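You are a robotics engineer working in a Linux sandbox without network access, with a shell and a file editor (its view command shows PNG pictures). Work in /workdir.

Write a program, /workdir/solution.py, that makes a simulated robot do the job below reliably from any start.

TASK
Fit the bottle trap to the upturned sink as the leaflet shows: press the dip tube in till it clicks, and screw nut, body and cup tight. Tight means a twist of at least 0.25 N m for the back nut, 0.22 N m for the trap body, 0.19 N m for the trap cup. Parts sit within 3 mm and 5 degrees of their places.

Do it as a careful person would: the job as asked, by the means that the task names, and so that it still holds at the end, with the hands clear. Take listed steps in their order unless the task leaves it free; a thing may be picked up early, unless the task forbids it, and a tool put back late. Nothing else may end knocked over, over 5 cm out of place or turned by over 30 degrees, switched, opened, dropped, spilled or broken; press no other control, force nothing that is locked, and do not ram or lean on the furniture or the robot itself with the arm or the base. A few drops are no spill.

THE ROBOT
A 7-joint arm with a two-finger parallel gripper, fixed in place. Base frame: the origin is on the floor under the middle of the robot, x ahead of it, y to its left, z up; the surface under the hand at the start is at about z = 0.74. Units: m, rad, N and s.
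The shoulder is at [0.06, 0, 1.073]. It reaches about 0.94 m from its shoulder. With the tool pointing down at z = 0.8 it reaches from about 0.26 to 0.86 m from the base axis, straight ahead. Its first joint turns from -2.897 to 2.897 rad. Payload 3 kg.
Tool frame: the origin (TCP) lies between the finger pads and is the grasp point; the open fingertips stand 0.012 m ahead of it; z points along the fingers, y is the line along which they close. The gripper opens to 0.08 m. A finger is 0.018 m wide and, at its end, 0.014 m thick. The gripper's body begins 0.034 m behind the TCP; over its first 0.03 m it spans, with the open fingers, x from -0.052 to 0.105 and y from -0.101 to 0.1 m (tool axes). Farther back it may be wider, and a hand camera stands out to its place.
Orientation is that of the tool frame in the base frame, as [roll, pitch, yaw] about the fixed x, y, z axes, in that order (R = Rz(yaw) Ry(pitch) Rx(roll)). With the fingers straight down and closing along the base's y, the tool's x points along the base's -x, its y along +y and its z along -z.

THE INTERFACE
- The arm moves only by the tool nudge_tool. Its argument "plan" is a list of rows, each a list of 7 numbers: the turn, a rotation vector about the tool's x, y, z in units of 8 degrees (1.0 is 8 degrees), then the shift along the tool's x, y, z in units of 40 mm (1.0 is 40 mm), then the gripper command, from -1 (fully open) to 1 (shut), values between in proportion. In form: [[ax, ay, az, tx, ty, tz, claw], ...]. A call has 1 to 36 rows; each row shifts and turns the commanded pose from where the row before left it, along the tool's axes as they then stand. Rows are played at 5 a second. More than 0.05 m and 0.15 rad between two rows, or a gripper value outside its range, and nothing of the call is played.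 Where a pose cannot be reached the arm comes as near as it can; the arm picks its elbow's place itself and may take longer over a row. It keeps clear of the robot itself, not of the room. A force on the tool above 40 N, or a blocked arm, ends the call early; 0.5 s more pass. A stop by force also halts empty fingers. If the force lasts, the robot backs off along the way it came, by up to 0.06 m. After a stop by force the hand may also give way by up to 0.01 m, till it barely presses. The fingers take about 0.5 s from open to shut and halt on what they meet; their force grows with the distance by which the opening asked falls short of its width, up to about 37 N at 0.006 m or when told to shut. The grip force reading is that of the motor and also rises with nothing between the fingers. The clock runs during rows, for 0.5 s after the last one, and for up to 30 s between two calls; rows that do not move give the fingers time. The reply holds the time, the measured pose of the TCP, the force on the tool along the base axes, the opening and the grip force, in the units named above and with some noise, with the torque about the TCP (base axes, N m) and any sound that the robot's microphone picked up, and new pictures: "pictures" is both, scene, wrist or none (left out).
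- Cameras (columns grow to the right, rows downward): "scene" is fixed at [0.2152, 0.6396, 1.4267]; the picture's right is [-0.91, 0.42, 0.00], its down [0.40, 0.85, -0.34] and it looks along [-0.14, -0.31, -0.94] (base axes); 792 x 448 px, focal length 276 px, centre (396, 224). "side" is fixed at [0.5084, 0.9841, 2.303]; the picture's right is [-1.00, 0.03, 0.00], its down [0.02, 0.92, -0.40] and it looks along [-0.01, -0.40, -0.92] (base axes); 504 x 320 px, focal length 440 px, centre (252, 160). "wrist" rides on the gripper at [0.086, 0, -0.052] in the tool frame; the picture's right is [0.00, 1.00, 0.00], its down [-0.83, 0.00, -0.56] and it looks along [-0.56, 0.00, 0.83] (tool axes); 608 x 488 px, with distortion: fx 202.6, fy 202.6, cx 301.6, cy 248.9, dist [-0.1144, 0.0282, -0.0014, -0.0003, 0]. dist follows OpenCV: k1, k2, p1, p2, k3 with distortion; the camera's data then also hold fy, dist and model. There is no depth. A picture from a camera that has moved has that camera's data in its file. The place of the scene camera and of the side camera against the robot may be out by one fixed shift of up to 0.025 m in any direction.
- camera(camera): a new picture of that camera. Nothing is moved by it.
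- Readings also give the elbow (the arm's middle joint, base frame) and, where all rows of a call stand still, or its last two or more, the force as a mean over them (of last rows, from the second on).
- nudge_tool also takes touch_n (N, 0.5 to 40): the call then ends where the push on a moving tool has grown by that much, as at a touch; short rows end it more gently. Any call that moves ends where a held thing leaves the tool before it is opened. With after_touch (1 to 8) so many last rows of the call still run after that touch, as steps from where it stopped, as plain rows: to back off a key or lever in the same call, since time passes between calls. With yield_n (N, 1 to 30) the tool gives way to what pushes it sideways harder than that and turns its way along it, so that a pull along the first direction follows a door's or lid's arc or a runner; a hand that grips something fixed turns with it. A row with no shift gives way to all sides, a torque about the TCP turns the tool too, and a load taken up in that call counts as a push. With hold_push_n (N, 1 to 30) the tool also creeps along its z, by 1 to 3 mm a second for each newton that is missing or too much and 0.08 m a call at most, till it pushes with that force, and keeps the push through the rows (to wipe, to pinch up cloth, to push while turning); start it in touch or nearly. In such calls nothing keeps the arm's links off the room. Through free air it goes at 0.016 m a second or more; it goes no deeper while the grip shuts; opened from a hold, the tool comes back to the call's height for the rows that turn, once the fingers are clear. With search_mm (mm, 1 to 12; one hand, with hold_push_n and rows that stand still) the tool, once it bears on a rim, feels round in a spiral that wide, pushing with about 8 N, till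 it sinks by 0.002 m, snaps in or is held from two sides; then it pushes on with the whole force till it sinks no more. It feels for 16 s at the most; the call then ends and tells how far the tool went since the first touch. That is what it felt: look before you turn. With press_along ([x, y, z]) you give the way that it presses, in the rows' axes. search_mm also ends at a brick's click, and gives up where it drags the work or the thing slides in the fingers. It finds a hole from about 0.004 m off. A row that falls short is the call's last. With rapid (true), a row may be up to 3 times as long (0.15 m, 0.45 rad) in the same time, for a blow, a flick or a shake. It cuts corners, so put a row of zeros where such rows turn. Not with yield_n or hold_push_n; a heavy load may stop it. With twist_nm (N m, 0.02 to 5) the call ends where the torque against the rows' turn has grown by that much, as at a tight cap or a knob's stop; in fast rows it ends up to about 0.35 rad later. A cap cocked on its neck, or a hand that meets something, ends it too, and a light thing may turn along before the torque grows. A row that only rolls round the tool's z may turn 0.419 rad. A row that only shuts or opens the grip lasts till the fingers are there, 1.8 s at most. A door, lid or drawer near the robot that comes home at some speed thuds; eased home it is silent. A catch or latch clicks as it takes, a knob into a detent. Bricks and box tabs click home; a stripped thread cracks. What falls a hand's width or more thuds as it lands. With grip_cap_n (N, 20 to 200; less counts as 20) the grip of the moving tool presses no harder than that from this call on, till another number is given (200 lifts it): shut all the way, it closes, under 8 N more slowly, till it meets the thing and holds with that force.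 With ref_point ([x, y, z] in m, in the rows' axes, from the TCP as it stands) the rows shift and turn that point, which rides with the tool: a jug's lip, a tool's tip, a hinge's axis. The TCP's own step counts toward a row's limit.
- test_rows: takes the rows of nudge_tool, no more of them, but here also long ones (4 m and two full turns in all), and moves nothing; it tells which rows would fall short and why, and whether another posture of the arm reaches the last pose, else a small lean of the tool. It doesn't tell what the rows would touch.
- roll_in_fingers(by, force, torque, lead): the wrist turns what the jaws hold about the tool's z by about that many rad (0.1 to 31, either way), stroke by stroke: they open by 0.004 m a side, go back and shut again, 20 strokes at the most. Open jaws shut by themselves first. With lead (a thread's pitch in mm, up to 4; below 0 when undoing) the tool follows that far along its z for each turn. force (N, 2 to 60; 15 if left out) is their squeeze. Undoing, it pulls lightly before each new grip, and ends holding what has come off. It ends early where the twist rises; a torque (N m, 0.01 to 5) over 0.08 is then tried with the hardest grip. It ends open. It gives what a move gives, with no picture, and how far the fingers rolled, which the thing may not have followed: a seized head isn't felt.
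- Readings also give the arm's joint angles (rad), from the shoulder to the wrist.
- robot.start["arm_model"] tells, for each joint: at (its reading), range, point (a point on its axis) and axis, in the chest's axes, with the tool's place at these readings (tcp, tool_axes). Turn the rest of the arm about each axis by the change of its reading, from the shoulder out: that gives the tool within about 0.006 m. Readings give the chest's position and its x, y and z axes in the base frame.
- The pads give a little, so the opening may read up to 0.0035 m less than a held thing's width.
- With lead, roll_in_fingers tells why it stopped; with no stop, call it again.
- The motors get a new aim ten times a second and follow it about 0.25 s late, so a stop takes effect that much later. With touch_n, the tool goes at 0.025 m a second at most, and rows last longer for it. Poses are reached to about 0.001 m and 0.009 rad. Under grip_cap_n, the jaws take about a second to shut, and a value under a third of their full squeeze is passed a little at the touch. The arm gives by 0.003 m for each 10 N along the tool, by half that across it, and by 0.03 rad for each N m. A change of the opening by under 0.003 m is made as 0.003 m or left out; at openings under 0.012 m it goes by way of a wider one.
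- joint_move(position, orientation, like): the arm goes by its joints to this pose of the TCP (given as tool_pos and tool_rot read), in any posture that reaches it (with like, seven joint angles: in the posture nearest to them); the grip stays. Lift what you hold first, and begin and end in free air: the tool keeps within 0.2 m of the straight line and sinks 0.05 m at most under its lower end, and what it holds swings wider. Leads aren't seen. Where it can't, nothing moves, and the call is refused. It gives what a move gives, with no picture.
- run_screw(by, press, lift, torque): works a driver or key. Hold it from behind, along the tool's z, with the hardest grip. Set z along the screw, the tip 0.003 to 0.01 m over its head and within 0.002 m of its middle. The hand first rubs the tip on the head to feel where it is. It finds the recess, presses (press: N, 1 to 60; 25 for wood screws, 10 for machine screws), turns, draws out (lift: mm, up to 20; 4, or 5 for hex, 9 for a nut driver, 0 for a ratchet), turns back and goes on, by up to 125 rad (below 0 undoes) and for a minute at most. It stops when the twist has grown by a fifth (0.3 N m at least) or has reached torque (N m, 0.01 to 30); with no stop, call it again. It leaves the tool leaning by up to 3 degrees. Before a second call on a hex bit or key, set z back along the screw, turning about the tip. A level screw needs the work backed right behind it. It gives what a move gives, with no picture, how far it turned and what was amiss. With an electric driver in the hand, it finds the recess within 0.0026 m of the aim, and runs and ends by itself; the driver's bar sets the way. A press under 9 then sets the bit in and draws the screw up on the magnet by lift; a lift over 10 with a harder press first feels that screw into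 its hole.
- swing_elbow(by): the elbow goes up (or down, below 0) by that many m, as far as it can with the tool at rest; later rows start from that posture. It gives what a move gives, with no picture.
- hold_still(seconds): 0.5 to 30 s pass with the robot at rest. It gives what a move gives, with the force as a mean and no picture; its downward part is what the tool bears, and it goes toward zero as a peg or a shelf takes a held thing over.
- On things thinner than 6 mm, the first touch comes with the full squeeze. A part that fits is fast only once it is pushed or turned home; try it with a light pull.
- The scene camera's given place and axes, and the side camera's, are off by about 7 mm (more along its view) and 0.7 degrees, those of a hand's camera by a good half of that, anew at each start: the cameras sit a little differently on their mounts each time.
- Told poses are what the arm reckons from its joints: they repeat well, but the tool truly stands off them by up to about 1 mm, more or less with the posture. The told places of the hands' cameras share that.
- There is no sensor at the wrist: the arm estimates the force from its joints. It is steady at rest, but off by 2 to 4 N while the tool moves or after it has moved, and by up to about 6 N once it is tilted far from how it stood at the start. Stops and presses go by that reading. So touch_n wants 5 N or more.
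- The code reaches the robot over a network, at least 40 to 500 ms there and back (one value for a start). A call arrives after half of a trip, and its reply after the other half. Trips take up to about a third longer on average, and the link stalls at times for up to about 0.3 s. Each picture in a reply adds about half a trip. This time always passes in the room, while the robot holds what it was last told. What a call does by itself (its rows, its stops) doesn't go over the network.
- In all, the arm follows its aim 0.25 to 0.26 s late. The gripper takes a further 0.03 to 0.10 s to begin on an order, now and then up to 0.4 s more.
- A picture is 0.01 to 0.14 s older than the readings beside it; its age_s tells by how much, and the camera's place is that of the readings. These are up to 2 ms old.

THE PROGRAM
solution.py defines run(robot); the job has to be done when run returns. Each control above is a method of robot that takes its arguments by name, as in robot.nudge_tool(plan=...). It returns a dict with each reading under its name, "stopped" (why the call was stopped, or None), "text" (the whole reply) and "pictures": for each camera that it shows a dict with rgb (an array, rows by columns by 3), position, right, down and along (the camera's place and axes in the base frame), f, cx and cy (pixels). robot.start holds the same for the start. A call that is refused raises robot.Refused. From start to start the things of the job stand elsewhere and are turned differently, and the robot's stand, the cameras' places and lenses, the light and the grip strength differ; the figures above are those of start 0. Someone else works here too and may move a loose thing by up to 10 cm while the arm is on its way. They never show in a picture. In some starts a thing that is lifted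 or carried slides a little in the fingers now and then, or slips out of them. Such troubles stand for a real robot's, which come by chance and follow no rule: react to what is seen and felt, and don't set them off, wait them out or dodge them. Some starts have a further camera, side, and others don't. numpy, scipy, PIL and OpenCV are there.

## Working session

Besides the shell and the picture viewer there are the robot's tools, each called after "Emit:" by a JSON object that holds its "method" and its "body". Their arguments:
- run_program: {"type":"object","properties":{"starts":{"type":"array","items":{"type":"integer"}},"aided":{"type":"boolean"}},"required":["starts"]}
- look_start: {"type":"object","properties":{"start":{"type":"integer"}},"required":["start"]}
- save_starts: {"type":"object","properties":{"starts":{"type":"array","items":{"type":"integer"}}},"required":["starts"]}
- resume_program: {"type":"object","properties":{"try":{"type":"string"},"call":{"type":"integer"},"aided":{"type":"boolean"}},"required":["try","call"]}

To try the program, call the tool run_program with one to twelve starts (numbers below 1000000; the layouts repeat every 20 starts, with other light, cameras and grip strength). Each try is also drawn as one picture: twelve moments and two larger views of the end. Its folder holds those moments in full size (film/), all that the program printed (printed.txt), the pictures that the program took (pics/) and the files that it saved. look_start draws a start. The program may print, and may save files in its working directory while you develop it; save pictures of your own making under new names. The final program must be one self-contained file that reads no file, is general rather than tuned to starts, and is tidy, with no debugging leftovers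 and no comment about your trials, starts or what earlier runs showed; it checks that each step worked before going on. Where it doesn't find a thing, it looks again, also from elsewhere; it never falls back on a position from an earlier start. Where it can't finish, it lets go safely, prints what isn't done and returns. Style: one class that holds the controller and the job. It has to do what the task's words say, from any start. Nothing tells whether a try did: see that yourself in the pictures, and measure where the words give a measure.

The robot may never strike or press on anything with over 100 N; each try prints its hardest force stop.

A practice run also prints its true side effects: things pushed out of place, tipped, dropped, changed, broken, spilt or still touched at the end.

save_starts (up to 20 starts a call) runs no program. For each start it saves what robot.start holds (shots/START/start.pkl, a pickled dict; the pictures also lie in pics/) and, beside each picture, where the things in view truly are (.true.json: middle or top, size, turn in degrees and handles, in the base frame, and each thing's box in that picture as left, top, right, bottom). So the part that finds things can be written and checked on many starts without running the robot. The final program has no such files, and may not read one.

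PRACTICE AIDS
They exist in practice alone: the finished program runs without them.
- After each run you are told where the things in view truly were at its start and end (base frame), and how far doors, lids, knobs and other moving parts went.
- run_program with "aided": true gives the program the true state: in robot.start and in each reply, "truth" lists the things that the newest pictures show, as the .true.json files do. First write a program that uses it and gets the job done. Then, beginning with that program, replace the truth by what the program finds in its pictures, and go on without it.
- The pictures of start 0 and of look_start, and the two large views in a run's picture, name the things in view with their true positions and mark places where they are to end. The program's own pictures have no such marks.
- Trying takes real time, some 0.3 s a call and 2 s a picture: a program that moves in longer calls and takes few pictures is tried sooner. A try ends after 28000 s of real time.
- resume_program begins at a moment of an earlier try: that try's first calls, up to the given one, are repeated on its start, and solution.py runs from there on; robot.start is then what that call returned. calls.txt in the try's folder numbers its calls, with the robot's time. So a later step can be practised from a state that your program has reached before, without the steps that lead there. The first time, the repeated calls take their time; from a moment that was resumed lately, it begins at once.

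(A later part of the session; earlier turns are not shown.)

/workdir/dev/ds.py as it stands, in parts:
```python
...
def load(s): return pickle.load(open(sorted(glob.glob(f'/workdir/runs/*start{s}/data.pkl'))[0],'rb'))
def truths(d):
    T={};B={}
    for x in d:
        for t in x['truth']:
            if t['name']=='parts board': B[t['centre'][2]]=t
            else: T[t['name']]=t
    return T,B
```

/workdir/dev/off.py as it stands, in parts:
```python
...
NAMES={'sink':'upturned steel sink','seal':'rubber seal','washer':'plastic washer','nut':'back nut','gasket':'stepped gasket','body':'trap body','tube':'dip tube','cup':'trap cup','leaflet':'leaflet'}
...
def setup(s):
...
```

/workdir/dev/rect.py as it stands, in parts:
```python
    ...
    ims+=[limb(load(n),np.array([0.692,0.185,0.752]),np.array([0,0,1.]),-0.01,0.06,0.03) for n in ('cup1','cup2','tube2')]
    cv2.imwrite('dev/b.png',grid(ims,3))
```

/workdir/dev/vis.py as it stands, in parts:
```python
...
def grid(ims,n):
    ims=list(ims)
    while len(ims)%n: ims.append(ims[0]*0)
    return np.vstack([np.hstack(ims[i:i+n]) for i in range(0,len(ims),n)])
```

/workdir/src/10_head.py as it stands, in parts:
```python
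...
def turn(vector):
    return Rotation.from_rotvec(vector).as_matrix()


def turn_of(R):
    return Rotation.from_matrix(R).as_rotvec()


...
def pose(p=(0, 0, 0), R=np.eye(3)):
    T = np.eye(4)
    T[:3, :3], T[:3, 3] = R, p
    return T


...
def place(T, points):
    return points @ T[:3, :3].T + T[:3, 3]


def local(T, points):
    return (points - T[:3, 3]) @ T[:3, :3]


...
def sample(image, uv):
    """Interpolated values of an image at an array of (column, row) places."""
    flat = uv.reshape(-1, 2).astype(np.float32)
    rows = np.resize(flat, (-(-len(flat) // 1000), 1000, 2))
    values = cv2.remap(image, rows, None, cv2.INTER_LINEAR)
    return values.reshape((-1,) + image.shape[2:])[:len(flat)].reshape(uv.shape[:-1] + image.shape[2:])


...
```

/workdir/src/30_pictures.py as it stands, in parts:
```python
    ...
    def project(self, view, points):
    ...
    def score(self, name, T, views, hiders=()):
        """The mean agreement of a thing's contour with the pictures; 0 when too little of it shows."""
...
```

```bash
cd /workdir; cat dev/ds.py dev/off.py dev/t2.py dev/kin.py dev/base.py dev/collect.py
```

```text
import sys,glob,pickle,numpy as np,cv2; sys.path.insert(0,'/workdir/dev')
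from vis import *
np.set_printoptions(precision=3,suppress=True,linewidth=200)
def load(s): return pickle.load(open(sorted(glob.glob(f'/workdir/runs/*start{s}/data.pkl'))[0],'rb'))
def truths(d):
    T={};B={}
    for x in d:
        for t in x['truth']:
            if t['name']=='parts board': B[t['centre'][2]]=t
            else: T[t['name']]=t
    return T,B
import sys,glob,pickle,time; sys.path.insert(0,'/workdir/dev')
from ds import load,truths,grid
exec(''.join(open(f).read() for f in sorted(glob.glob('/workdir/src/[1-8]*.py'))))
np.set_printoptions(precision=2,suppress=True,linewidth=200)
NAMES={'sink':'upturned steel sink','seal':'rubber seal','washer':'plastic washer','nut':'back nut','gasket':'stepped gasket','body':'trap body','tube':'dip tube','cup':'trap cup','leaflet':'leaflet'}
_sh=build_shapes(); build_shapes=lambda:_sh
def setup(s):
    d=load(s); st=pickle.load(open(f'/workdir/shots/{s%20}/start.pkl','rb'))
    f=TrapFitter(SimpleNamespace(start=st))
    Ms=[np.linalg.inv(pose(x['p'],x['R']))@f.camera_pose(x['pic']) for x in d]
    f.told_mount=pose(np.median([m[:3,3] for m in Ms],0),turn(np.median([turn_of(m[:3,:3]) for m in Ms],0))); f.mount=f.told_mount.copy()
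    V={}
    for x in d:
        v=f.develop(x['pic']); v.rgb=x['pic']['rgb']; v.truth={t['name']:t for t in x['truth']}; V.setdefault(x['tag'],[]).append(v)
    return f,V,d
def overlay(f,v,name,T,half=60,scale=3,hiders=(),gamma=0.75,draw=True):
    c=f.project(v,place(T,f.shapes[name].centre)); c=np.round(c)
    im=cv2.getRectSubPix(v.rgb[:,:,::-1].copy(),(2*half+1,2*half+1),(float(c[0]),float(c[1])))
    im=(255*(cv2.resize(im,None,fx=scale,fy=scale,interpolation=cv2.INTER_CUBIC)/255.)**gamma).astype('uint8')
    p,t,o=f.contour(v,name,T,hiders)
    for q,oo in zip((f.project(v,p)-c+half+0.5)*scale-0.5,o):
        if draw: cv2.circle(im,(int(q[0]*16),int(q[1]*16)),14,(0,255,0) if oo else (0,255,255),-1,cv2.LINE_AA,4)
    return im[::-1,::-1].copy()
exec(open('/workdir/dev/off.py').read())
import collections
def guesses(name,t,f):
    c=np.array(t['centre']); y=np.radians(t['yaw']); tl=np.radians(t['tilt']); cen=f.shapes[name].centre*[name=='body',0,1]; out=[]
    if name in('body','tube'):
        for sg in (1,-1):
            for roll in ((0,-0.26,-0.5) if name=='body' else (0,)):
              for dy in ((0,-0.1,0.1) if name=='body' else (0,)):
                ax=sg*heading(y+np.pi/2+dy)*np.sin(tl)+Z*np.cos(tl); R=axes(ax,heading(y)*np.cos(roll)+Z*np.sin(roll)); out.append(pose(c-R@cen,R))
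    else:
        for a in (np.arange(12)*np.pi/6 if t['tilt']>2 else [0]):
            R=turn(heading(a)*tl)@turn(Z*y); out.append(pose(c-R@cen,R))
    return out
def groups(f,name,T,views,acc,hiders=()):
    for v in views:
        p,t,o=f.contour(v,name,T,hiders)
        if not len(p): continue
        way,off,w=f.edge_offsets(v,p,t,1.2); l=local(T,p); wl=way@T[:3,:3]; tl=t@T[:3,:3]; tag=np.zeros(len(p),int)
        if name=='body':
            k=(l[:,0]>0.0287)|((l[:,0]>0.02)&(np.hypot(l[:,0],l[:,1])>0.0265)&(l[:,2]>0.035)&(l[:,2]<0.075)); tag[k]=1
            l[k]=(l[k]-OUTLET_HEIGHT*Z)[:,[1,2,0]]; wl[k]=wl[k][:,[1,2,0]]; tl[k]=tl[k][:,[1,2,0]]
        r=np.hypot(l[:,0],l[:,1]); rad=l*[1,1,0]/r[:,None]
        if name=='nut':
            an=np.arctan2(l[:,1],l[:,0]); fa=np.round(an/(np.pi/3))*np.pi/3; ap=r*np.cos(an-fa); k=(np.abs(ap-HEXAGON[1][0]*MM)<2e-5); r[k]=ap[k]; tag[k]=1
        for i in range(len(p)):
            ring=abs(tl[i,2])<0.01
            key=(tag[i],'ring',round(l[i,2]*1000,1),round(r[i]*1000,1)) if ring else (tag[i],'side',round(l[i,2]*100)*10,round(r[i]*2000)/2)
            acc[key].append((wl[i]@rad[i]*MM,wl[i,2]*MM,off[i],w[i]))
ACC=collections.defaultdict(lambda:collections.defaultdict(list)); ERR=collections.defaultdict(list); RES={}
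for s in range(20,40):
    f,V,d=setup(s); T,B=truths(d); t=T[NAMES['sink']]; S=pose([*t['centre'][:2],TABLE])
    S2=f.fit('sink',S,V['sink']+V['over'][:1],[0.02,0.02,1e-5,1e-5,1e-5,1e-5],spreads=(8,6,4,3,2,1.5,1,1),calibrate=True)
    ERR['sink'].append(np.r_[(S2[:3,3]-S[:3,3])*1000,0,f.score('sink',S2,V['sink'])]); groups(f,'sink',S2,V['sink'],ACC['sink']); f.things['sink']=S2
    RES[s]=dict(mount=f.mount,sink=S2)
    for name in ('seal','washer','gasket','nut','body','tube','cup'):
        vs=V.get(NAMES[name],[])+(V.get('end',[]) if name=='tube' else []); t=vs[-1].truth[NAMES[name]]; vs=[v for v in vs if v.truth.get(NAMES[name],{}).get('centre')==t['centre']]
        vs+=[v for v in V['board'] if v.truth.get(NAMES[name],{}).get('centre')==t['centre']]
        G=guesses(name,t,f); G.sort(key=lambda g:-f.score(name,g,vs)); 
        F=[f.fit(name,g,vs,[0.005]*3+[0.2]*3,spreads=(2,1.5,1,1,1)) for g in G[:2]]; sc=[f.score(name,g,vs) for g in F]; P=F[np.argmax(sc)]
        e=place(P,f.shapes[name].centre*[name=='body',0,1])-t['centre']; ERR[name].append(np.r_[e*1000,min(abs(tilt_of(P)/DEG-t['tilt']),abs(180-tilt_of(P)/DEG-t['tilt'])),max(sc)]); RES[s][name]=P; RES[s][name+'_t']=t
        groups(f,name,P,vs[:-2] or vs,ACC[name],('sink',))
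pickle.dump(RES,open('dev/res.pkl','wb'))
for n in ERR:
    E=np.array(ERR[n]); print(n,'mean',E.mean(0),'std',E.std(0),'max',np.abs(E).max(0),'minscore %.2f'%E[:,4].min())
    if len(sys.argv)>1 and n not in sys.argv[1:]: continue
    out=[]
    for k in sorted(ACC[n]):
        A=np.array(ACC[n][k])
        if len(A)<150 or A[:,3].mean()<0.3: continue
        x=np.zeros(2)
        for it in range(6):
            w=A[:,3]/(1+((A[:,2]-A[:,:2]@x)/0.8)**2)**2; x=np.linalg.solve((A[:,:2].T*w)@A[:,:2]+np.eye(2)*3,(A[:,:2].T*w)@A[:,2])
        out.append('%s%s z%g r%g: %+.1f %+.1f w%.1f'%('*'*k[0],k[1][0],k[2],k[3],x[0],x[1],A[:,3].mean()))
    print('   ',' | '.join(out))
class Kin:
    def __init__(s,start):
        m=start['arm_model']; chest=np.array(start['chest position'])
        s.at=np.array(m['at']); s.lo,s.hi=np.array(m['range']).T
        s.pt=np.array(m['point'])+chest; a=np.array(m['axis']); s.ax=a/np.linalg.norm(a,axis=1)[:,None]
        s.p0=np.array(m['tcp'])+chest; s.R0=Rot.from_matrix(np.array(m['tool_axes']).T).as_matrix()
        s.K=np.array([np.cross(np.eye(3),a) for a in s.ax])
    def fk(s,q):
        q=np.atleast_2d(q); n=len(q); R=np.tile(np.eye(3),(n,1,1)); t=np.zeros((n,3)); P=[];A=[]
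        for i in range(7):
            P.append(R@s.pt[i]+t); A.append(R@s.ax[i])
            d=(q[:,i]-s.at[i])[:,None,None]
            R=R@(np.eye(3)+np.sin(d)*s.K[i]+(1-np.cos(d))*(s.K[i]@s.K[i])); t=P[-1]-R@s.pt[i]
        return R@s.p0+t,R@s.R0,np.stack(P,1),np.stack(A,1)
    def ik(s,p,R,q,n=40,margin=0.08):
        q=np.array(np.atleast_2d(q),float)
        for it in range(n):
            tp,tR,P,A=s.fk(q)
            e=np.hstack([p-tp,0.3*Rot.from_matrix(R@tR.transpose(0,2,1)).as_rotvec()])
            J=np.concatenate([np.cross(A,tp[:,None]-P),0.3*A],2).transpose(0,2,1)
            dq=(J.transpose(0,2,1)@np.linalg.solve(J@J.transpose(0,2,1)+4e-4*np.eye(6),e[...,None]))[...,0]
            dq*=np.minimum(1,0.4/np.maximum(1e-9,np.abs(dq).max(1)))[:,None]
            q=np.clip(q+dq,s.lo+margin,s.hi-margin)
        return q,np.linalg.norm(e,axis=1)
    def best(s,p,R):
        az=np.arctan2(p[1],p[0]-0.06)
        seeds=np.array([[az-0.6*q3,0.5,q3,1.9,q5,0.7,q7] for q3 in (-0.6,0,0.6) for q5 in (-1.2,0,1.2) for q7 in (-2.8,-0.8,1.2)])
        q,e=s.ik(p,R,seeds)
        c=(((q-(s.lo+s.hi)/2)/((s.hi-s.lo)/2))**6).sum(1)+0.3*q[:,2]**2+1000*e
        i=np.argmin(c); return q[i],e[i]
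def jmove(b,k,p,R):
    q,e=k.best(np.array(p),R); print('ik',q,round(e,4))
    b.call('joint_move',position=[float(x) for x in p],orientation=[float(x) for x in Rot.from_matrix(R).as_euler('xyz')],like=[float(x) for x in q])
    print('got',b.r['joint angles'])
import numpy as np, cv2, pickle, time, os
from scipy.spatial.transform import Rotation as Rot
np.set_printoptions(precision=4, suppress=True, linewidth=160)
def unit(v):
    v=np.asarray(v,float); return v/np.linalg.norm(v)
def frame(z,xhint):
    z=unit(z); x=np.asarray(xhint,float); x=unit(x-z*(x@z)); return np.column_stack([x,np.cross(z,x),z])
def rv(v): return Rot.from_rotvec(v).as_matrix()
class Base:
    def __init__(s,robot):
        s.robot=robot; s.r=robot.start; s.claw=-1.0; s.n=0; s.log=[]
        w=robot.start['pictures'].get('wrist') if robot.start.get('pictures') else None
        if w is not None:
            s.cam_p=s.R.T@(w['position']-s.p)
            s.cam_R=s.R.T@np.column_stack([w['right'],w['down'],w['along']])
        else:
            s.cam_p=np.array([0.086,0,-0.052]); s.cam_R=np.array([[0,1,0],[-0.827,0,-0.562],[-0.562,0,0.827]]).T
    @property
    def p(s): return np.array(s.r['tool_pos'])
    @property
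    def R(s): return Rot.from_euler('xyz',s.r['tool_rot']).as_matrix()
    def call(s,name,show=False,**k):
        r=getattr(s.robot,name)(**k)
        if 'tool_pos' in r: s.r=r
        if show: print('>>',name,{a:b for a,b in k.items() if a!='plan'},'\n',r['text'])
        return r
    def rows(s,p,R,step=0.04,turn=0.12,p0=None,R0=None):
        p0=s.p if p0 is None else p0; R0=s.R if R0 is None else R0
        w=Rot.from_matrix(R0.T@R).as_rotvec(); d=np.asarray(p)-p0
        n=int(max(1,np.ceil(np.linalg.norm(d)/step),np.ceil(np.linalg.norm(w)/turn)))
        return [list(w/n/np.radians(8))+list((R0@rv(w*i/n)).T@d/n/0.04)+[s.claw] for i in range(n)]
    def move(s,p,R=None,step=0.04,turn=0.12,show=False,**k):
        R=s.R if R is None else R
        rows=s.rows(p,R,step,turn)
        for i in range(0,len(rows),36):
            r=s.call('nudge_tool',show=show,plan=[[float(x) for x in q] for q in rows[i:i+36]],**k)
            if r['stopped']: print('stopped',r['stopped']); break
        return r
    def grip(s,opening,show=False,**k):
        s.claw=float(np.clip(1-2*opening/0.08,-1,1))
        return s.call('nudge_tool',show=show,plan=[[0,0,0,0,0,0,s.claw]],**k)
    def snap(s,name,cam='wrist'):
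        r=s.robot.camera(camera=cam); pic=r['pictures'][cam]
        pickle.dump(dict(pic=pic,reading={k:v for k,v in s.r.items() if k!='pictures'},truth=r.get('truth')),open(name+'.pkl','wb'))
        cv2.imwrite(name+'.png',pic['rgb'][:,:,::-1])
        return r
    def tool_for_cam(s,cpos,along,down):
        a=unit(along); d=np.asarray(down,float); d=unit(d-a*(d@a))
        Rc=np.column_stack([np.cross(d,a),d,a]); R=Rc@s.cam_R.T
        return np.asarray(cpos)-R@s.cam_p,R
    def brief(s,tag=''):
        r=s.r
        extra=[l for l in r['text'].split('\n') if l.split(':')[0] not in ('clock','tool_pos','tool_rot','wrist_force','ft_torque','opening','grip_force','joint angles','elbow','chest position','chest axes',"joints allow a turn about the tool's z of")]
        print(tag,'t',r['clock'],'p',r['tool_pos'],'rot',r['tool_rot'],'F',r['wrist_force'],'T',r['ft_torque'],'op',r['opening'],r['grip_force'],'q7',r['joint angles'][6],extra or '')
    def truth(s,name,cam='wrist'):
        for c in (cam,'scene'):
            r=s.robot.camera(camera=c)
            for t in (r['truth']['things'] if isinstance(r['truth'],dict) else r['truth']):
                if t['name']==name: return t
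    def tell(s,name,snap=None):
        t=None
        if snap:
            r=s.snap(snap)
            t=next((t for t in (r['truth']['things'] if isinstance(r['truth'],dict) else r['truth']) if t['name']==name),None)
        t=t or s.truth(name)
        print('   ',name,t and (t['centre'],t['size'],'yaw',t['yaw'],'tilt',t['tilt'],'in tool',s.R.T@(np.array(t['centre'])-s.p)))
        return t
Z=np.array([0,0,1.])
def down(a): return frame(-Z,[-np.cos(a),-np.sin(a),0])
def fetch(b,name,c,z,R,o,over,hi=0.93):
    c=np.array(c)
    b.move([b.p[0],b.p[1],hi]); b.move([c[0],c[1],hi],R); b.move([c[0],c[1],z+0.05]); b.grip(0.076)
    t=b.tell(name); c[:2]=t['centre'][:2]
    b.move([c[0],c[1],z],R,step=0.01); b.grip(o); b.brief('grip')
    b.move([c[0],c[1],hi],R,step=0.02); b.move([over[0],over[1],hi],R); b.move(over,R); b.brief('over'); return b.tell(name,name[0]+'o')
def run(robot):
    b=Base(robot); k=Kin(robot.start); T={}; B=[]; data=[]
    def shot(tag):
        r=robot.camera(camera='wrist'); data.append(dict(tag=tag,pic=r['pictures']['wrist'],truth=r['truth'],p=b.p,R=b.R,opening=b.r['opening'],q=b.r['joint angles']))
        for t in r['truth']:
            if t['name']=='parts board':
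                B[:]=[x for x in B if x['centre'][2]!=t['centre'][2]]+[t]
            else: T[t['name']]=t
    def go(p,R):
        q,e=k.best(np.array(p),R)
        if e>1e-3: return False
        if np.linalg.norm(p-b.p)>0.15 and min(p[2],b.p[2])<0.95:
            b.move([b.p[0],b.p[1],max(b.p[2],0.96)])
            if p[2]<0.95: 
                b.move(np.array([p[0],p[1],0.96])*[0.9,0.9,1])
        q0=np.array(b.r['joint angles']); qq,ee=k.ik(np.array(p),R,q0,n=60)
        if ee[0]<1e-3 and np.abs(qq[0]-q).max()<1.0 and np.abs(qq[0]-q0).max()<2.2: b.move(p,R,turn=0.145,step=0.045)
        else:
            up=max(0,0.95-min(p[2],b.p[2]))
            if up: b.move(b.p+Z*up)
            try: b.call('joint_move',position=[float(x) for x in p+Z*up],orientation=[float(x) for x in Rot.from_matrix(R).as_euler('xyz')],like=[float(x) for x in q])
            except robot.Refused as e: print('refused',e); return False
            b.move(p,R)
        return True
    def view(c,az,lean,dist,off=0.17):
        R=rv(np.array([np.sin(az),-np.cos(az),0])*lean)@down(az)
        d=R@b.cam_R@np.array([0,-np.sin(off),np.cos(off)])
        return c-d*dist-R@b.cam_p,R
    az=np.arctan2(b.p[1],b.p[0])
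    pol=lambda r,a,z:np.array([r*np.cos(a),r*np.sin(a),z])
    b.move(pol(0.45,az,1.2),down(az)); shot('first')
    s=np.array(T['upturned steel sink']['centre']); az=np.arctan2(s[1],s[0]); r=np.hypot(*s[:2])
    for da in (0,0.55,-0.55):
        go(pol(r+(0.08 if da else -0.03),az+da,1.13),down(az+da)); shot('over')
    s=np.array(T['upturned steel sink']['centre']); s[2]=0.874
    for a,lean,dist,off in ((0,0,0.13,0.1),(1.5,0.1,0.2,0.3),(-1.5,0.1,0.12,0.0),(-1.9,-0.3,0.14,0.5),(2.9,-0.2,0.25,0.2),(0.3,0.4,0.12,-0.1)):
        if go(*view(s,az+a,lean,dist,off)): shot('sink')
    for names in (('rubber seal','plastic washer','stepped gasket','back nut'),('trap body','dip tube','trap cup')):
        c=np.mean([T[n]['centre'] for n in names],0); a0=np.arctan2(c[1],c[0])
        for a in (0.7,-0.7):
            if go(*view(c,a0+a,0,0.3,0.25)): shot('board')
        for n in names:
            c=np.array(T[n]['centre']); a0=np.arctan2(c[1],c[0]); far=np.hypot(*c[:2])>0.8
            for a in (0.7,-0.7):
                if go(*view(c,a0+a,0.35 if far else 0.2,0.2)): shot(n)
            if n=='dip tube':
                y=np.radians(T[n]['yaw']); ax=np.array([np.sin(y),-np.cos(y),0]); c=np.array(T[n]['centre'])
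                for e in (1,-1):
                    if go(*view(c+e*0.049*ax,a0,0.3 if far else 0,0.125,0.45)): shot('end')
    pickle.dump(data,open('data.pkl','wb'))
```

```bash
cd /workdir; cat dev/vis.py dev/m.py dev/p.sh; ls runs | tail -70 | tr '\n' ' '; ls shots/0 shots/0/pics; python3 - <<'E'
import pickle
st=pickle.load(open('shots/0/start.pkl','rb'))
for k,v in st.items():
    if k=='pictures':
        for c,p in v.items(): print(c,{a:(b if a!='rgb' else b.shape) for a,b in p.items()})
    else: print(k,v)
E
```

```text
import cv2,numpy as np,pickle
def proj(pic,P):
    P=np.atleast_2d(P)-pic['position']
    x=P@pic['right'];y=P@pic['down'];z=P@pic['along']
    x=x/z;y=y/z
    if 'dist' in pic:
        k1,k2,p1,p2,k3=pic['dist']; r2=x*x+y*y; g=1+k1*r2+k2*r2**2+k3*r2**3
        x,y=x*g+2*p1*x*y+p2*(r2+2*x*x), y*g+p1*(r2+2*y*y)+2*p2*x*y
    return np.column_stack([pic['cx']+pic['f']*x,pic['cy']+pic.get('fy',pic['f'])*y])
def crop(pic,c,half=110,scale=2.5,flip=True):
    u,v=proj(pic,c)[0]
    im=cv2.getRectSubPix(pic['rgb'][:,:,::-1].copy(),(2*half,2*half),(float(u),float(v)))
    im=cv2.resize(im,None,fx=scale,fy=scale,interpolation=cv2.INTER_CUBIC)
    return im[::-1,::-1].copy() if flip else im
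def grid(ims,n):
    ims=list(ims)
    while len(ims)%n: ims.append(ims[0]*0)
    return np.vstack([np.hstack(ims[i:i+n]) for i in range(0,len(ims),n)])
import sys,glob; sys.path.insert(0,'dev')
from vis import *
d=sorted(glob.glob('runs/*'))[-1] if sys.argv[1]=='-' else glob.glob('runs/'+sys.argv[1]+'*')[0]
ims=[]
for n in sys.argv[2:]:
    im=cv2.imread(f'{d}/{n}.png')[200:420,170:430][::-1,::-1]
    im=cv2.resize(im,None,fx=1.5,fy=1.5,interpolation=cv2.INTER_CUBIC); cv2.putText(im,n,(5,20),0,.7,(0,0,255),2); ims.append(im)
cv2.imwrite('dev/a.png',grid(ims,4))
d=$(ls -d /workdir/runs/* | tail -1); cut -c1-${2:-300} $d/printed.txt | head -${1:-200}
002_start1 003_start11 004_start4 005_start13 006_start13 007_start13 008_start13 009_start13 010_start13 011_start13 012_start13 013_start13 014_start13 015_start13 016_start13 017_start13 018_start13 019_start13 020_start13 021_start13 022_start13 023_start13 024_start13 025_start13 026_start20 026_start23 027_start21 027_start22 027_start24 027_start25 027_start26 027_start27 027_start28 027_start29 027_start30 028_start31 028_start32 028_start33 028_start34 028_start35 028_start36 028_start37 028_start38 028_start39 shots/0:
pics
start.pkl

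shots/0/pics:
000_scene.json
000_scene.png
000_scene.true.json
000_side.json
000_side.png
000_side.true.json
000_wrist.json
000_wrist.png
000_wrist.true.json
stopped None
text clock: 0.0
tool_pos: [0.1945, 0.4532, 1.0259]
tool_rot: [3.141, 0.0, 3.142]
wrist_force: [0.0, 0.0, 0.0]
ft_torque: [0.0, 0.0, 0.0]
opening: 0.0799
grip_force: 0.1
joint angles: [1.272, -0.168, 0.009, 2.386, 0.002, 0.925, 1.279]
elbow: [0.0682, 0.027, 1.3982]
chest position: [0.0001, 0.0002, 1.0732]
chest axes: [[1.0, 0.0, 0.0], [0.0, 1.0, 0.0], [0.0, 0.0, 1.0]]
clock 0.0
tool_pos [0.1945, 0.4532, 1.0259]
tool_rot [3.141, 0.0, 3.142]
wrist_force [0.0, 0.0, 0.0]
ft_torque [0.0, 0.0, 0.0]
opening 0.0799
grip_force 0.1
joint angles [1.272, -0.168, 0.009, 2.386, 0.002, 0.925, 1.279]
elbow [0.0682, 0.027, 1.3982]
chest position [0.0001, 0.0002, 1.0732]
chest axes [[1.0, 0.0, 0.0], [0.0, 1.0, 0.0], [0.0, 0.0, 1.0]]
scene {'position': array([0.2152, 0.6396, 1.4267]), 'right': array([-0.9069,  0.4213,  0.    ]), 'down': array([ 0.3956,  0.8516, -0.3438]), 'along': array([-0.1448, -0.3118, -0.939 ]), 'f': 276.1, 'cx': 396.0, 'cy': 224.0, 'age_s': 0.044, 'rgb': (448, 792, 3)}
wrist {'position': array([0.1089, 0.4527, 1.0784]), 'right': array([-7.e-04,  1.e+00,  4.e-04]), 'down': array([8.272e-01, 4.000e-04, 5.619e-01]), 'along': array([ 5.619e-01,  7.000e-04, -8.272e-01]), 'f': 202.6, 'cx': 301.6, 'cy': 248.9, 'fy': 202.6, 'dist': array([-0.1144,  0.0282, -0.0014, -0.0003,  0.    ]), 'model': 'radial', 'age_s': 0.049, 'rgb': (488, 608, 3)}
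side {'position': array([0.5084, 0.9841, 2.303 ]), 'right': array([-0.9997,  0.0263,  0.    ]), 'down': array([ 0.024 ,  0.9155, -0.4016]), 'along': array([-0.0105, -0.4015, -0.9158]), 'f': 439.6, 'cx': 252.0, 'cy': 160.0, 'age_s': 0.041, 'rgb': (320, 504, 3)}
arm_model {'at': [1.27287, -0.16825, 0.00925, 2.38517, 0.00227, 0.9245, 1.27968], 'range': [[-2.86234, 2.86234], [-1.72788, 1.72788], [-2.86234, 2.86234], [0.10472, 3.03687], [-2.86234, 2.86234], [-0.57596, 3.12414], [-3.64774, 2.07694]], 'point': [[0.06, 0.0, 0.0], [0.06, 0.0, 0.0], [0.0445, -0.0506, 0.3115], [0.0676, 0.0274, 0.3254], [0.1694, 0.3688, 0.16], [0.1694, 0.3688, 0.16], [0.1945, 0.4531, 0.053]], 'axis': [[0.0, 0.0, 1.0], [-0.9559, 0.2936, 0.0], [-0.0492, -0.1602, 0.9859], [-0.9586, 0.2849, -0.0015], [0.2284, 0.7651, -0.6021], [-0.9582, 0.2862, 0.0003], [-0.0003, 0.0002, -1.0]], 'slides': [False, False, False, False, False, False, False], 'tcp': [0.1945, 0.4532, -0.047], 'tool_axes': [[-1.0, -0.0008, 0.0003], [-0.0008, 1.0, 0.0002], [-0.0003, 0.0002, -1.0]]}
```

View /workdir/start0/pics/000_scene.png

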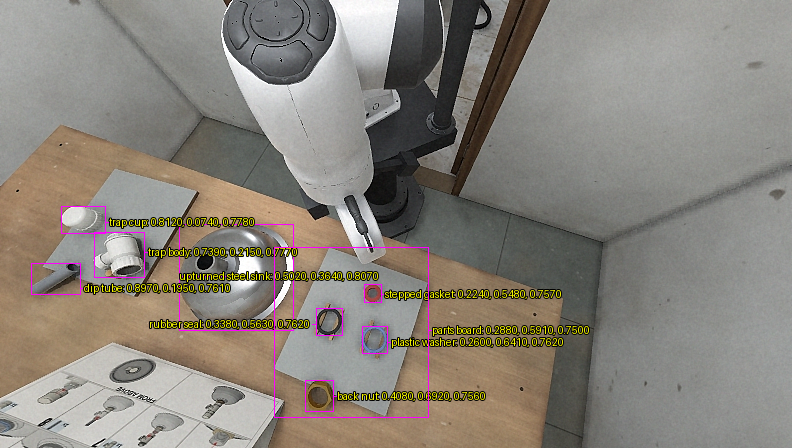

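```bash
cd /workdir; cat > dev/t3.py <<'E'
exec(open('/workdir/dev/off.py').read())
ims=[]
for s in map(int,sys.argv[2:]):
    d=load(s)
    for x in d:
        if x['tag'] in sys.argv[1].split(','):
            im=cv2.resize(x['pic']['rgb'][::-1,::-1,::-1],None,fx=0.75,fy=0.75,interpolation=cv2.INTER_AREA); cv2.putText(im,f"{s} {x['tag']}",(5,20),0,.6,(0,0,255),2); ims.append(im)
cv2.imwrite('dev/a.png',grid(ims,4))
E
python3 dev/t3.py first,over 20 23 26
```

```text
(no output)
```

View /workdir/dev/a.png

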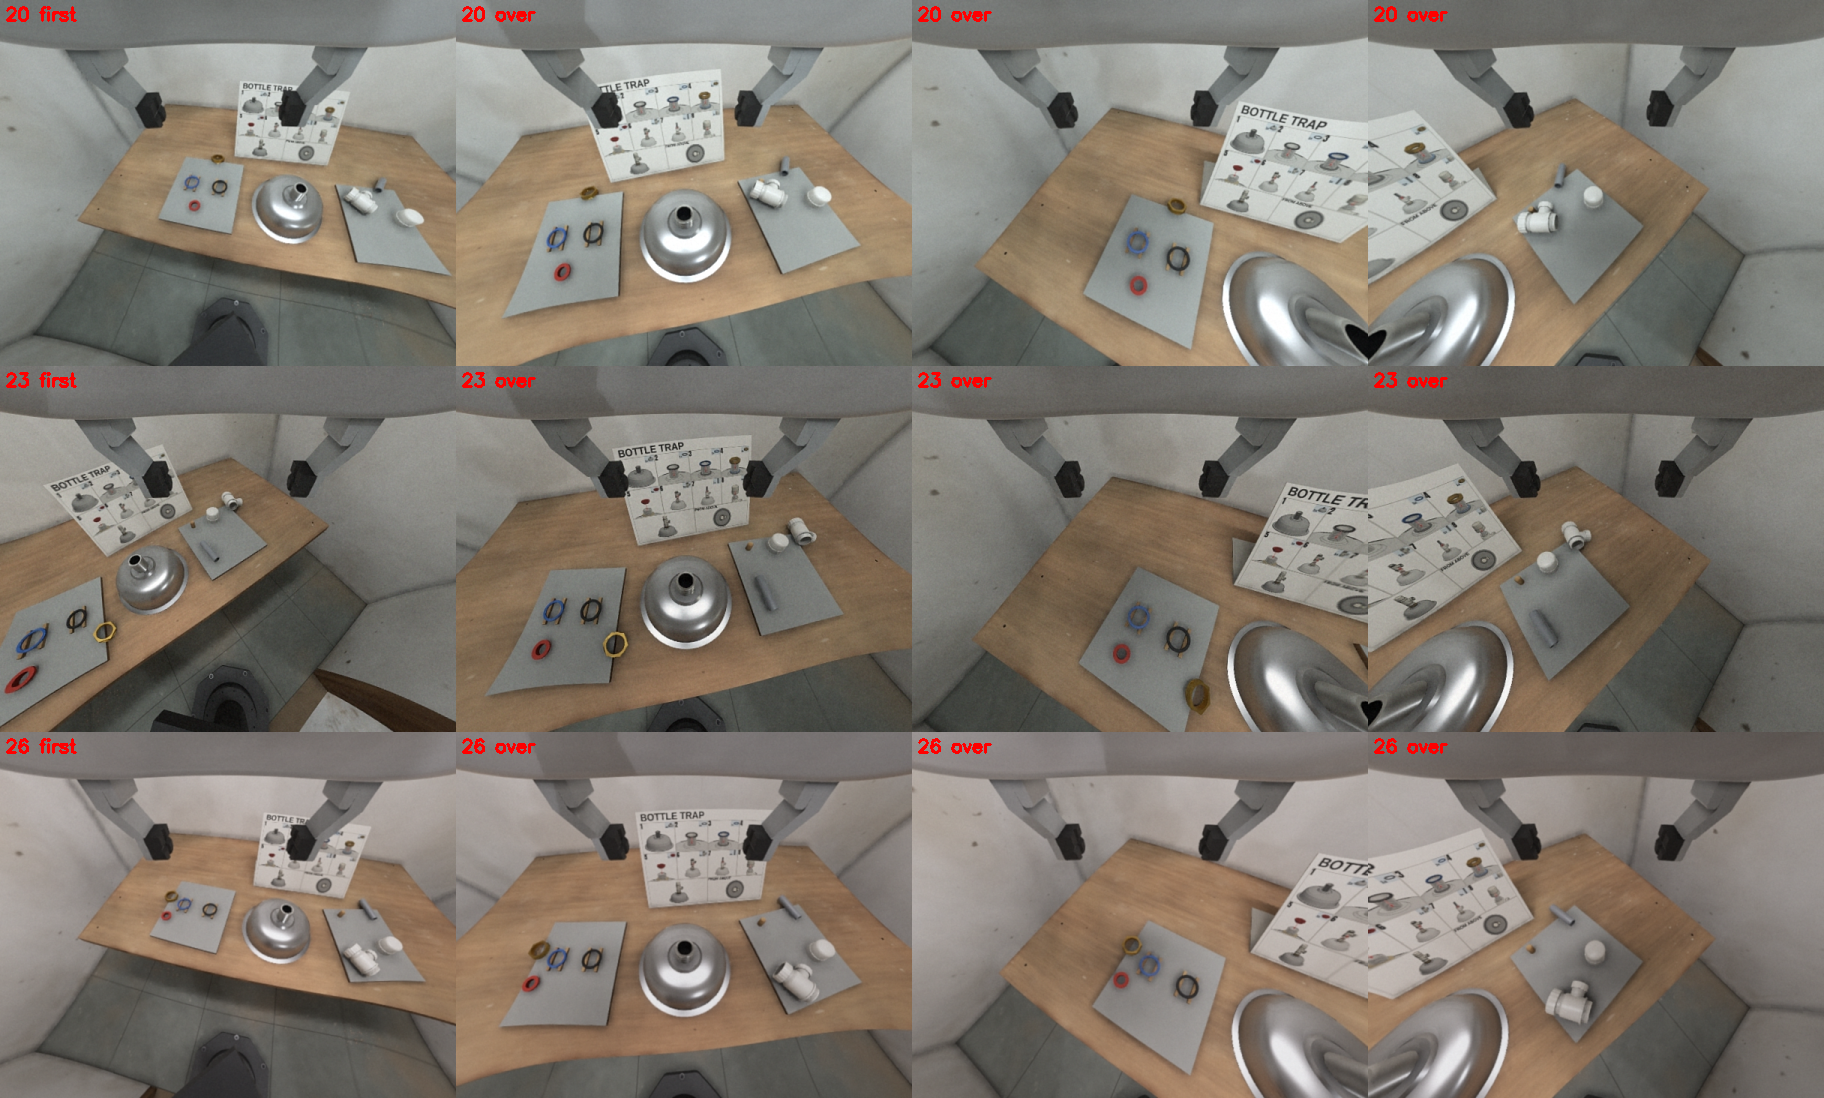

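```bash
cd /workdir; cat > dev/t4.py <<'E'
exec(open('/workdir/dev/off.py').read())
RES=pickle.load(open('dev/res.pkl','rb'))
f,V,d=setup(20)
for t in d[1]['truth']: print(t)
for s in range(20,40):
    d=load(s); last={}
    for i,x in enumerate(d):
        for t in x['truth']:
            k=t['name']+(str(t['centre'][2]) if t['name']=='parts board' else '')
            if k in last and np.linalg.norm(np.array(last[k]['centre'])-t['centre'])>0.0016: print(s,i,x['tag'],k,last[k]['centre'],last[k]['yaw'],last[k]['tilt'],'->',t['centre'],t['yaw'],t['tilt'])
            last[k]=t
E
python3 dev/t4.py
```

```text
{'name': 'upturned steel sink', 'centre': [0.502, 0.364, 0.807], 'size': [0.26, 0.26, 0.134], 'yaw': 26.0, 'tilt': 0, 'foot_top_z': [0.74, 0.874]}
{'name': 'rubber seal', 'centre': [0.338, 0.563, 0.762], 'size': [0.058, 0.058, 0.005], 'yaw': -45.0, 'tilt': 0, 'foot_top_z': [0.76, 0.765]}
{'name': 'plastic washer', 'centre': [0.26, 0.641, 0.762], 'size': [0.056, 0.056, 0.004], 'yaw': -45.0, 'tilt': 0, 'foot_top_z': [0.76, 0.764]}
{'name': 'stepped gasket', 'centre': [0.224, 0.548, 0.757], 'size': [0.04, 0.04, 0.011], 'yaw': 44.0, 'tilt': 0, 'foot_top_z': [0.752, 0.763]}
{'name': 'back nut', 'centre': [0.408, 0.692, 0.756], 'size': [0.056, 0.059, 0.014], 'yaw': -62.0, 'tilt': 19, 'foot_top_z': [0.737, 0.775]}
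{'name': 'trap body', 'centre': [0.739, 0.215, 0.777], 'size': [0.084, 0.057, 0.096], 'yaw': 6.0, 'tilt': 89, 'foot_top_z': [0.742, 0.813]}
{'name': 'dip tube', 'centre': [0.897, 0.195, 0.761], 'size': [0.026, 0.026, 0.098], 'yaw': -46.0, 'tilt': 80, 'foot_top_z': [0.737, 0.785]}
{'name': 'trap cup', 'centre': [0.812, 0.074, 0.778], 'size': [0.058, 0.058, 0.053], 'yaw': 148.0, 'tilt': 0, 'foot_top_z': [0.752, 0.805]}
```

```bash
cd /workdir; cat > dev/t4.py <<'E'
exec(open('/workdir/dev/off.py').read())
for s in range(20,40):
    d=load(s); T,B=truths(d)
    print(s,[(b['centre'],b['yaw'],b['size']) for b in B.values()],[T[k] for k in T if k not in NAMES.values()], T.get('leaflet') and (T['leaflet']['centre'],T['leaflet']['yaw'],T['leaflet']['size']))
E
python3 dev/t4.py; cat dev/lay.py
```

```text
20 [([0.288, 0.591, 0.75], -45.0, [0.26, 0.29, 0.02]), ([0.742, 0.12, 0.761], -41.0, [0.26, 0.29, 0.042])] [] ([0.703, 0.607, 0.873], -41.0, [0.42, 0.193, 0.265])
21 [([0.197, 0.631, 0.75], -46.0, [0.26, 0.29, 0.02]), ([0.632, 0.189, 0.761], -44.0, [0.26, 0.29, 0.042])] [] ([0.622, 0.621, 0.873], -43.0, [0.42, 0.193, 0.265])
22 [([0.103, 0.661, 0.75], -51.0, [0.26, 0.29, 0.02]), ([0.598, 0.216, 0.761], -45.0, [0.26, 0.29, 0.042])] [] ([0.544, 0.693, 0.873], -59.0, [0.42, 0.193, 0.265])
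23 [([0.28, 0.586, 0.75], -51.0, [0.26, 0.29, 0.02]), ([0.733, 0.164, 0.761], -45.0, [0.26, 0.29, 0.042])] [] ([0.779, 0.543, 0.873], -41.0, [0.42, 0.193, 0.265])
24 [([0.105, 0.62, 0.75], -55.0, [0.26, 0.29, 0.02]), ([0.577, 0.137, 0.761], -39.0, [0.26, 0.29, 0.042])] [] ([0.627, 0.523, 0.873], -45.0, [0.42, 0.193, 0.265])
25 [([0.238, 0.62, 0.75], -44.0, [0.26, 0.29, 0.02]), ([0.688, 0.154, 0.761], -48.0, [0.26, 0.29, 0.042])] [] ([0.624, 0.678, 0.873], -31.0, [0.42, 0.193, 0.265])
26 [([0.277, 0.661, 0.75], -48.0, [0.26, 0.29, 0.02]), ([0.751, 0.189, 0.761], -34.0, [0.26, 0.29, 0.042])] [] ([0.78, 0.577, 0.873], -43.0, [0.42, 0.193, 0.265])
27 [([0.118, 0.682, 0.75], -49.0, [0.26, 0.29, 0.02]), ([0.605, 0.214, 0.761], -42.0, [0.26, 0.29, 0.042])] [] ([0.592, 0.642, 0.873], -40.0, [0.42, 0.193, 0.265])
28 [([0.252, 0.57, 0.75], -47.0, [0.26, 0.29, 0.02]), ([0.704, 0.11, 0.761], -45.0, [0.26, 0.29, 0.042])] [] ([0.698, 0.546, 0.873], -41.0, [0.42, 0.193, 0.265])
29 [([0.155, 0.63, 0.75], -51.0, [0.26, 0.29, 0.02]), ([0.628, 0.171, 0.761], -52.0, [0.26, 0.29, 0.042])] [] ([0.578, 0.657, 0.873], -43.0, [0.42, 0.193, 0.265])
30 [([0.203, 0.604, 0.75], -41.0, [0.26, 0.29, 0.02]), ([0.653, 0.139, 0.761], -41.0, [0.26, 0.29, 0.042])] [] ([0.602, 0.625, 0.873], -45.0, [0.42, 0.193, 0.265])
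31 [([0.18, 0.633, 0.75], -45.0, [0.26, 0.29, 0.02]), ([0.639, 0.171, 0.761], -41.0, [0.26, 0.29, 0.042])] [] ([0.648, 0.561, 0.873], -48.0, [0.42, 0.193, 0.265])
32 [([0.277, 0.617, 0.75], -47.0, [0.26, 0.29, 0.02]), ([0.714, 0.15, 0.761], -41.0, [0.26, 0.29, 0.042])] [] ([0.729, 0.573, 0.873], -46.0, [0.42, 0.193, 0.265])
33 [([0.213, 0.488, 0.75], -38.0, [0.26, 0.29, 0.02]), ([0.704, 0.039, 0.761], -45.0, [0.26, 0.29, 0.042])] [] ([0.675, 0.516, 0.873], -40.0, [0.42, 0.193, 0.265])
34 [([0.48, 0.207, 0.75], -88.0, [0.26, 0.29, 0.02]), ([0.461, -0.458, 0.761], -89.0, [0.26, 0.29, 0.042])] [] ([0.775, -0.251, 0.873], -92.0, [0.42, 0.193, 0.265])
35 [([0.448, 0.254, 0.75], -91.0, [0.26, 0.29, 0.02]), ([0.482, -0.367, 0.761], -92.0, [0.26, 0.29, 0.042])] [] ([0.763, 0.046, 0.873], -101.0, [0.42, 0.193, 0.265])
36 [([0.31, 0.56, 0.75], -48.0, [0.26, 0.29, 0.02]), ([0.759, 0.1, 0.761], -41.0, [0.26, 0.29, 0.042]), ([0.445, 0.686, 0.477], -45.0, [0.26, 0.3, 0.022]), ([0.898, 0.233, 0.472], -45.0, [0.26, 0.3, 0.012])] [] ([0.739, 0.562, 0.873], -47.0, [0.42, 0.193, 0.265])
37 [([0.132, 0.614, 0.75], -42.0, [0.26, 0.29, 0.02]), ([0.645, 0.133, 0.761], -41.0, [0.26, 0.29, 0.042])] [] ([0.659, 0.566, 0.873], -55.0, [0.42, 0.193, 0.265])
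38 [([0.148, 0.612, 0.75], -45.0, [0.26, 0.29, 0.02]), ([0.61, 0.129, 0.761], -37.0, [0.26, 0.29, 0.042])] [] ([0.573, 0.609, 0.873], -40.0, [0.42, 0.193, 0.265])
39 [([0.241, 0.544, 0.75], -53.0, [0.26, 0.29, 0.02]), ([0.698, 0.107, 0.761], -48.0, [0.26, 0.29, 0.042])] [] ([0.699, 0.518, 0.873], -47.0, [0.42, 0.193, 0.265])
import json,glob,pickle,numpy as np
np.set_printoptions(precision=3,suppress=True,linewidth=200)
names=set()
for s in range(20):
    T={};B=[]
    for f in glob.glob(f'shots/{s}/pics/*.true.json'):
        j=json.load(open(f)); 
        for t in (j['things'] if isinstance(j,dict) else j):
            names.add(t['name'])
            if t['name']=='parts board':
                if not any(np.allclose(t['centre'],b['centre']) for b in B): B.append(t)
            else: T[t['name']]=t
    st=pickle.load(open(f'shots/{s}/start.pkl','rb'))
    k=np.array(T['upturned steel sink']['centre'][:2])
    B.sort(key=lambda b:b['centre'][2])
    u=np.array(B[-1]['centre'][:2])-B[0]['centre'][:2] if len(B)==2 else np.array([np.cos(np.radians(B[0]['yaw'])),np.sin(np.radians(B[0]['yaw']))])
    u/=np.linalg.norm(u); v=np.array([-u[1],u[0]]); L=lambda p:np.array([(np.array(p[:2])-k)@u,(np.array(p[:2])-k)@v])
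    print(s,'sink r %.2f az %.0f'%(np.hypot(*k),np.degrees(np.arctan2(k[1],k[0]))),'row %.0f'%np.degrees(np.arctan2(u[1],u[0])),'tool',np.array(st['tool_pos']),'B',[(L(b['centre']),b['yaw']) for b in B].__repr__().replace('array',''),'leaf',(L(T['leaflet']['centre']),T['leaflet']['yaw']) if 'leaflet' in T else None,'base',L([0,0]))
print(names)
```

```bash
cd /workdir; cat > dev/t4.py <<'E'
exec(open('/workdir/dev/off.py').read())
RES=pickle.load(open('dev/res.pkl','rb'))
ims=[];ims2=[]
for s in range(20,40):
    f,V,d=setup(s); T,B=truths(d); f.mount=RES[s]['mount']
    for name,key,z,vs in (('ring board',0.75,0.760,V['board'][:2]),('peg board',0.761,0.782,V['board'][-2:])):
        b=B[key]; P=pose([*b['centre'][:2],TABLE],turn(Z*b['yaw']*DEG))
        Q=f.fit(name,P,vs+V['over'],[0.01,0.01,1e-5,1e-5,1e-5,0.05],spreads=(3,2,1.5,1,1))
        if name=='ring board': print(s,(Q[:3,3]-P[:3,3])*1000,'%.1f %.2f'%(turn_of(Q[:3,:3]@P[:3,:3].T)[2]/DEG,f.score(name,Q,vs)),[local(Q,RES[s][n][:3,3])*1000 for n in ('seal','washer')],end=' ')
        else: print((Q[:3,3]-P[:3,3])*1000,'%.1f %.2f'%(turn_of(Q[:3,:3]@P[:3,:3].T)[2]/DEG,f.score(name,Q,vs)))
        g=np.stack(np.meshgrid(np.arange(-150,150,1.),np.arange(160,-160,-1.)),-1)*MM; g=np.dstack([g,np.full(g.shape[:2],z-TABLE)])
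        im=np.mean([sample(v.rgb,f.project(v,place(Q,g))) for v in vs],0).astype('uint8')[:,:,::-1].copy(); cv2.putText(im,str(s),(5,20),0,.6,(0,0,255),2)
        (ims if name=='ring board' else ims2).append(im); RES[s][name]=Q
pickle.dump(RES,open('dev/res.pkl','wb'))
cv2.imwrite('dev/a.png',grid(ims,7)); cv2.imwrite('dev/b.png',grid(ims2,7))
E
python3 dev/t4.py
```

```text
20 [ 0.12 -0.88 -0.  ] 0.3 0.53 [array([54.73, 14.42, 19.35]), array([-55.14,  14.76,  19.5 ])] [-0.25 -2.06 -0.  ] 0.3 0.74
21 [ 0.83 -1.45 -0.  ] -0.4 0.54 [array([55.07, 14.84, 18.37]), array([-55.03,  15.18,  19.09])] [ 0.79 -1.34 -0.  ] 0.4 0.85
22 [ 1.62  0.58 -0.  ] -0.2 0.51 [array([55.04, 14.37, 17.81]), array([-55.04,  14.08,  19.15])] [ 0.58 -0.55 -0.  ] -0.1 0.77
23 [ 0.45 -1.33 -0.  ] 0.1 0.47 [array([54.99, 14.7 , 19.27]), array([-55.13,  15.22,  19.25])] [ 1.31 -1.82 -0.  ] 0.0 0.76
24 [-1.02  1.12 -0.  ] -0.3 0.49 [array([55.15, 15.73, 19.28]), array([-54.72,  15.76,  19.71])] [ 0.2   2.08 -0.  ] 0.6 0.78
25 [ 0.09  0.38 -0.  ] -0.3 0.52 [array([55.04, 15.  , 18.79]), array([-55.2 ,  14.93,  18.98])] [ 0.33  0.09 -0.  ] 0.1 0.86
26 [-1.2   0.44 -0.  ] 0.2 0.51 [array([55.16, 14.64, 18.93]), array([-54.55,  15.14,  19.23])] [-0.89  0.14 -0.  ] -0.0 0.80
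27 [ 0.83  1.22 -0.  ] -0.3 0.52 [array([55.14, 14.82, 19.1 ]), array([-54.73,  14.87,  19.88])] [ 1.49  1.47 -0.  ] -0.0 0.78
28 [-0.84 -0.54 -0.  ] -0.2 0.55 [array([54.76, 14.63, 19.37]), array([-55.42,  15.  ,  19.3 ])] [-0.62 -0.55 -0.  ] 0.2 0.82
29 [ 0.76 -1.25 -0.  ] -0.5 0.52 [array([55.27, 15.07, 19.66]), array([-54.71,  15.22,  19.66])] [ 0.5  -1.24 -0.  ] 0.4 0.79
30 [ 1.22  1.24 -0.  ] -0.3 0.53 [array([54.94, 14.47, 19.73]), array([-55.01,  14.61,  19.55])] [ 0.58  1.07 -0.  ] -0.0 0.72
31 [ 2.02  0.13 -0.  ] 0.2 0.56 [array([54.65, 14.97, 18.56]), array([-55.21,  15.3 ,  19.45])] [ 1.59 -0.42 -0.  ] -0.1 0.85
32 [ 0.87 -0.33 -0.  ] 0.1 0.51 [array([55.07, 14.58, 19.09]), array([-54.95,  14.95,  19.19])] [ 0.85 -0.52 -0.  ] -0.2 0.85
33 [-0.52  1.84 -0.  ] -0.2 0.56 [array([55.35, 14.92, 19.14]), array([-54.68,  15.25,  19.67])] [-0.37  2.22 -0.  ] 0.1 0.82
34 [ 0.58 -1.72 -0.  ] 0.2 0.52 [array([54.42, 14.44, 19.53]), array([-55.36,  14.74,  19.64])] [-0.2  -0.97 -0.  ] 0.1 0.85
35 [-0.12  0.45 -0.  ] 0.3 0.51 [array([55.23, 14.61, 18.74]), array([-54.62,  14.76,  19.06])] [-1.48 -0.48 -0.  ] 0.1 0.73
36 [-0.38  0.24 -0.  ] -0.4 0.55 [array([54.91, 15.09, 18.1 ]), array([-55.2 ,  15.13,  19.21])] [-0.62  0.95 -0.  ] -0.4 0.78
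37 [-0.74 -3.47  0.  ] 0.2 0.50 [array([53.83, 17.55, 19.26]), array([-56.84,  17.47,  19.38])] [-1.59 -4.07  0.  ] 0.3 0.64
38 [-0.76  0.38 -0.  ] 0.0 0.58 [array([55.05, 14.57, 19.76]), array([-55.04,  14.77,  19.47])] [ 0.09 -0.6  -0.  ] -0.5 0.81
39 [ 0.12  0.72 -0.  ] -0.3 0.54 [array([54.95, 15.06, 18.23]), array([-55.12,  15.43,  19.18])] [ 0.71  0.57 -0.  ] 0.3 0.80
```

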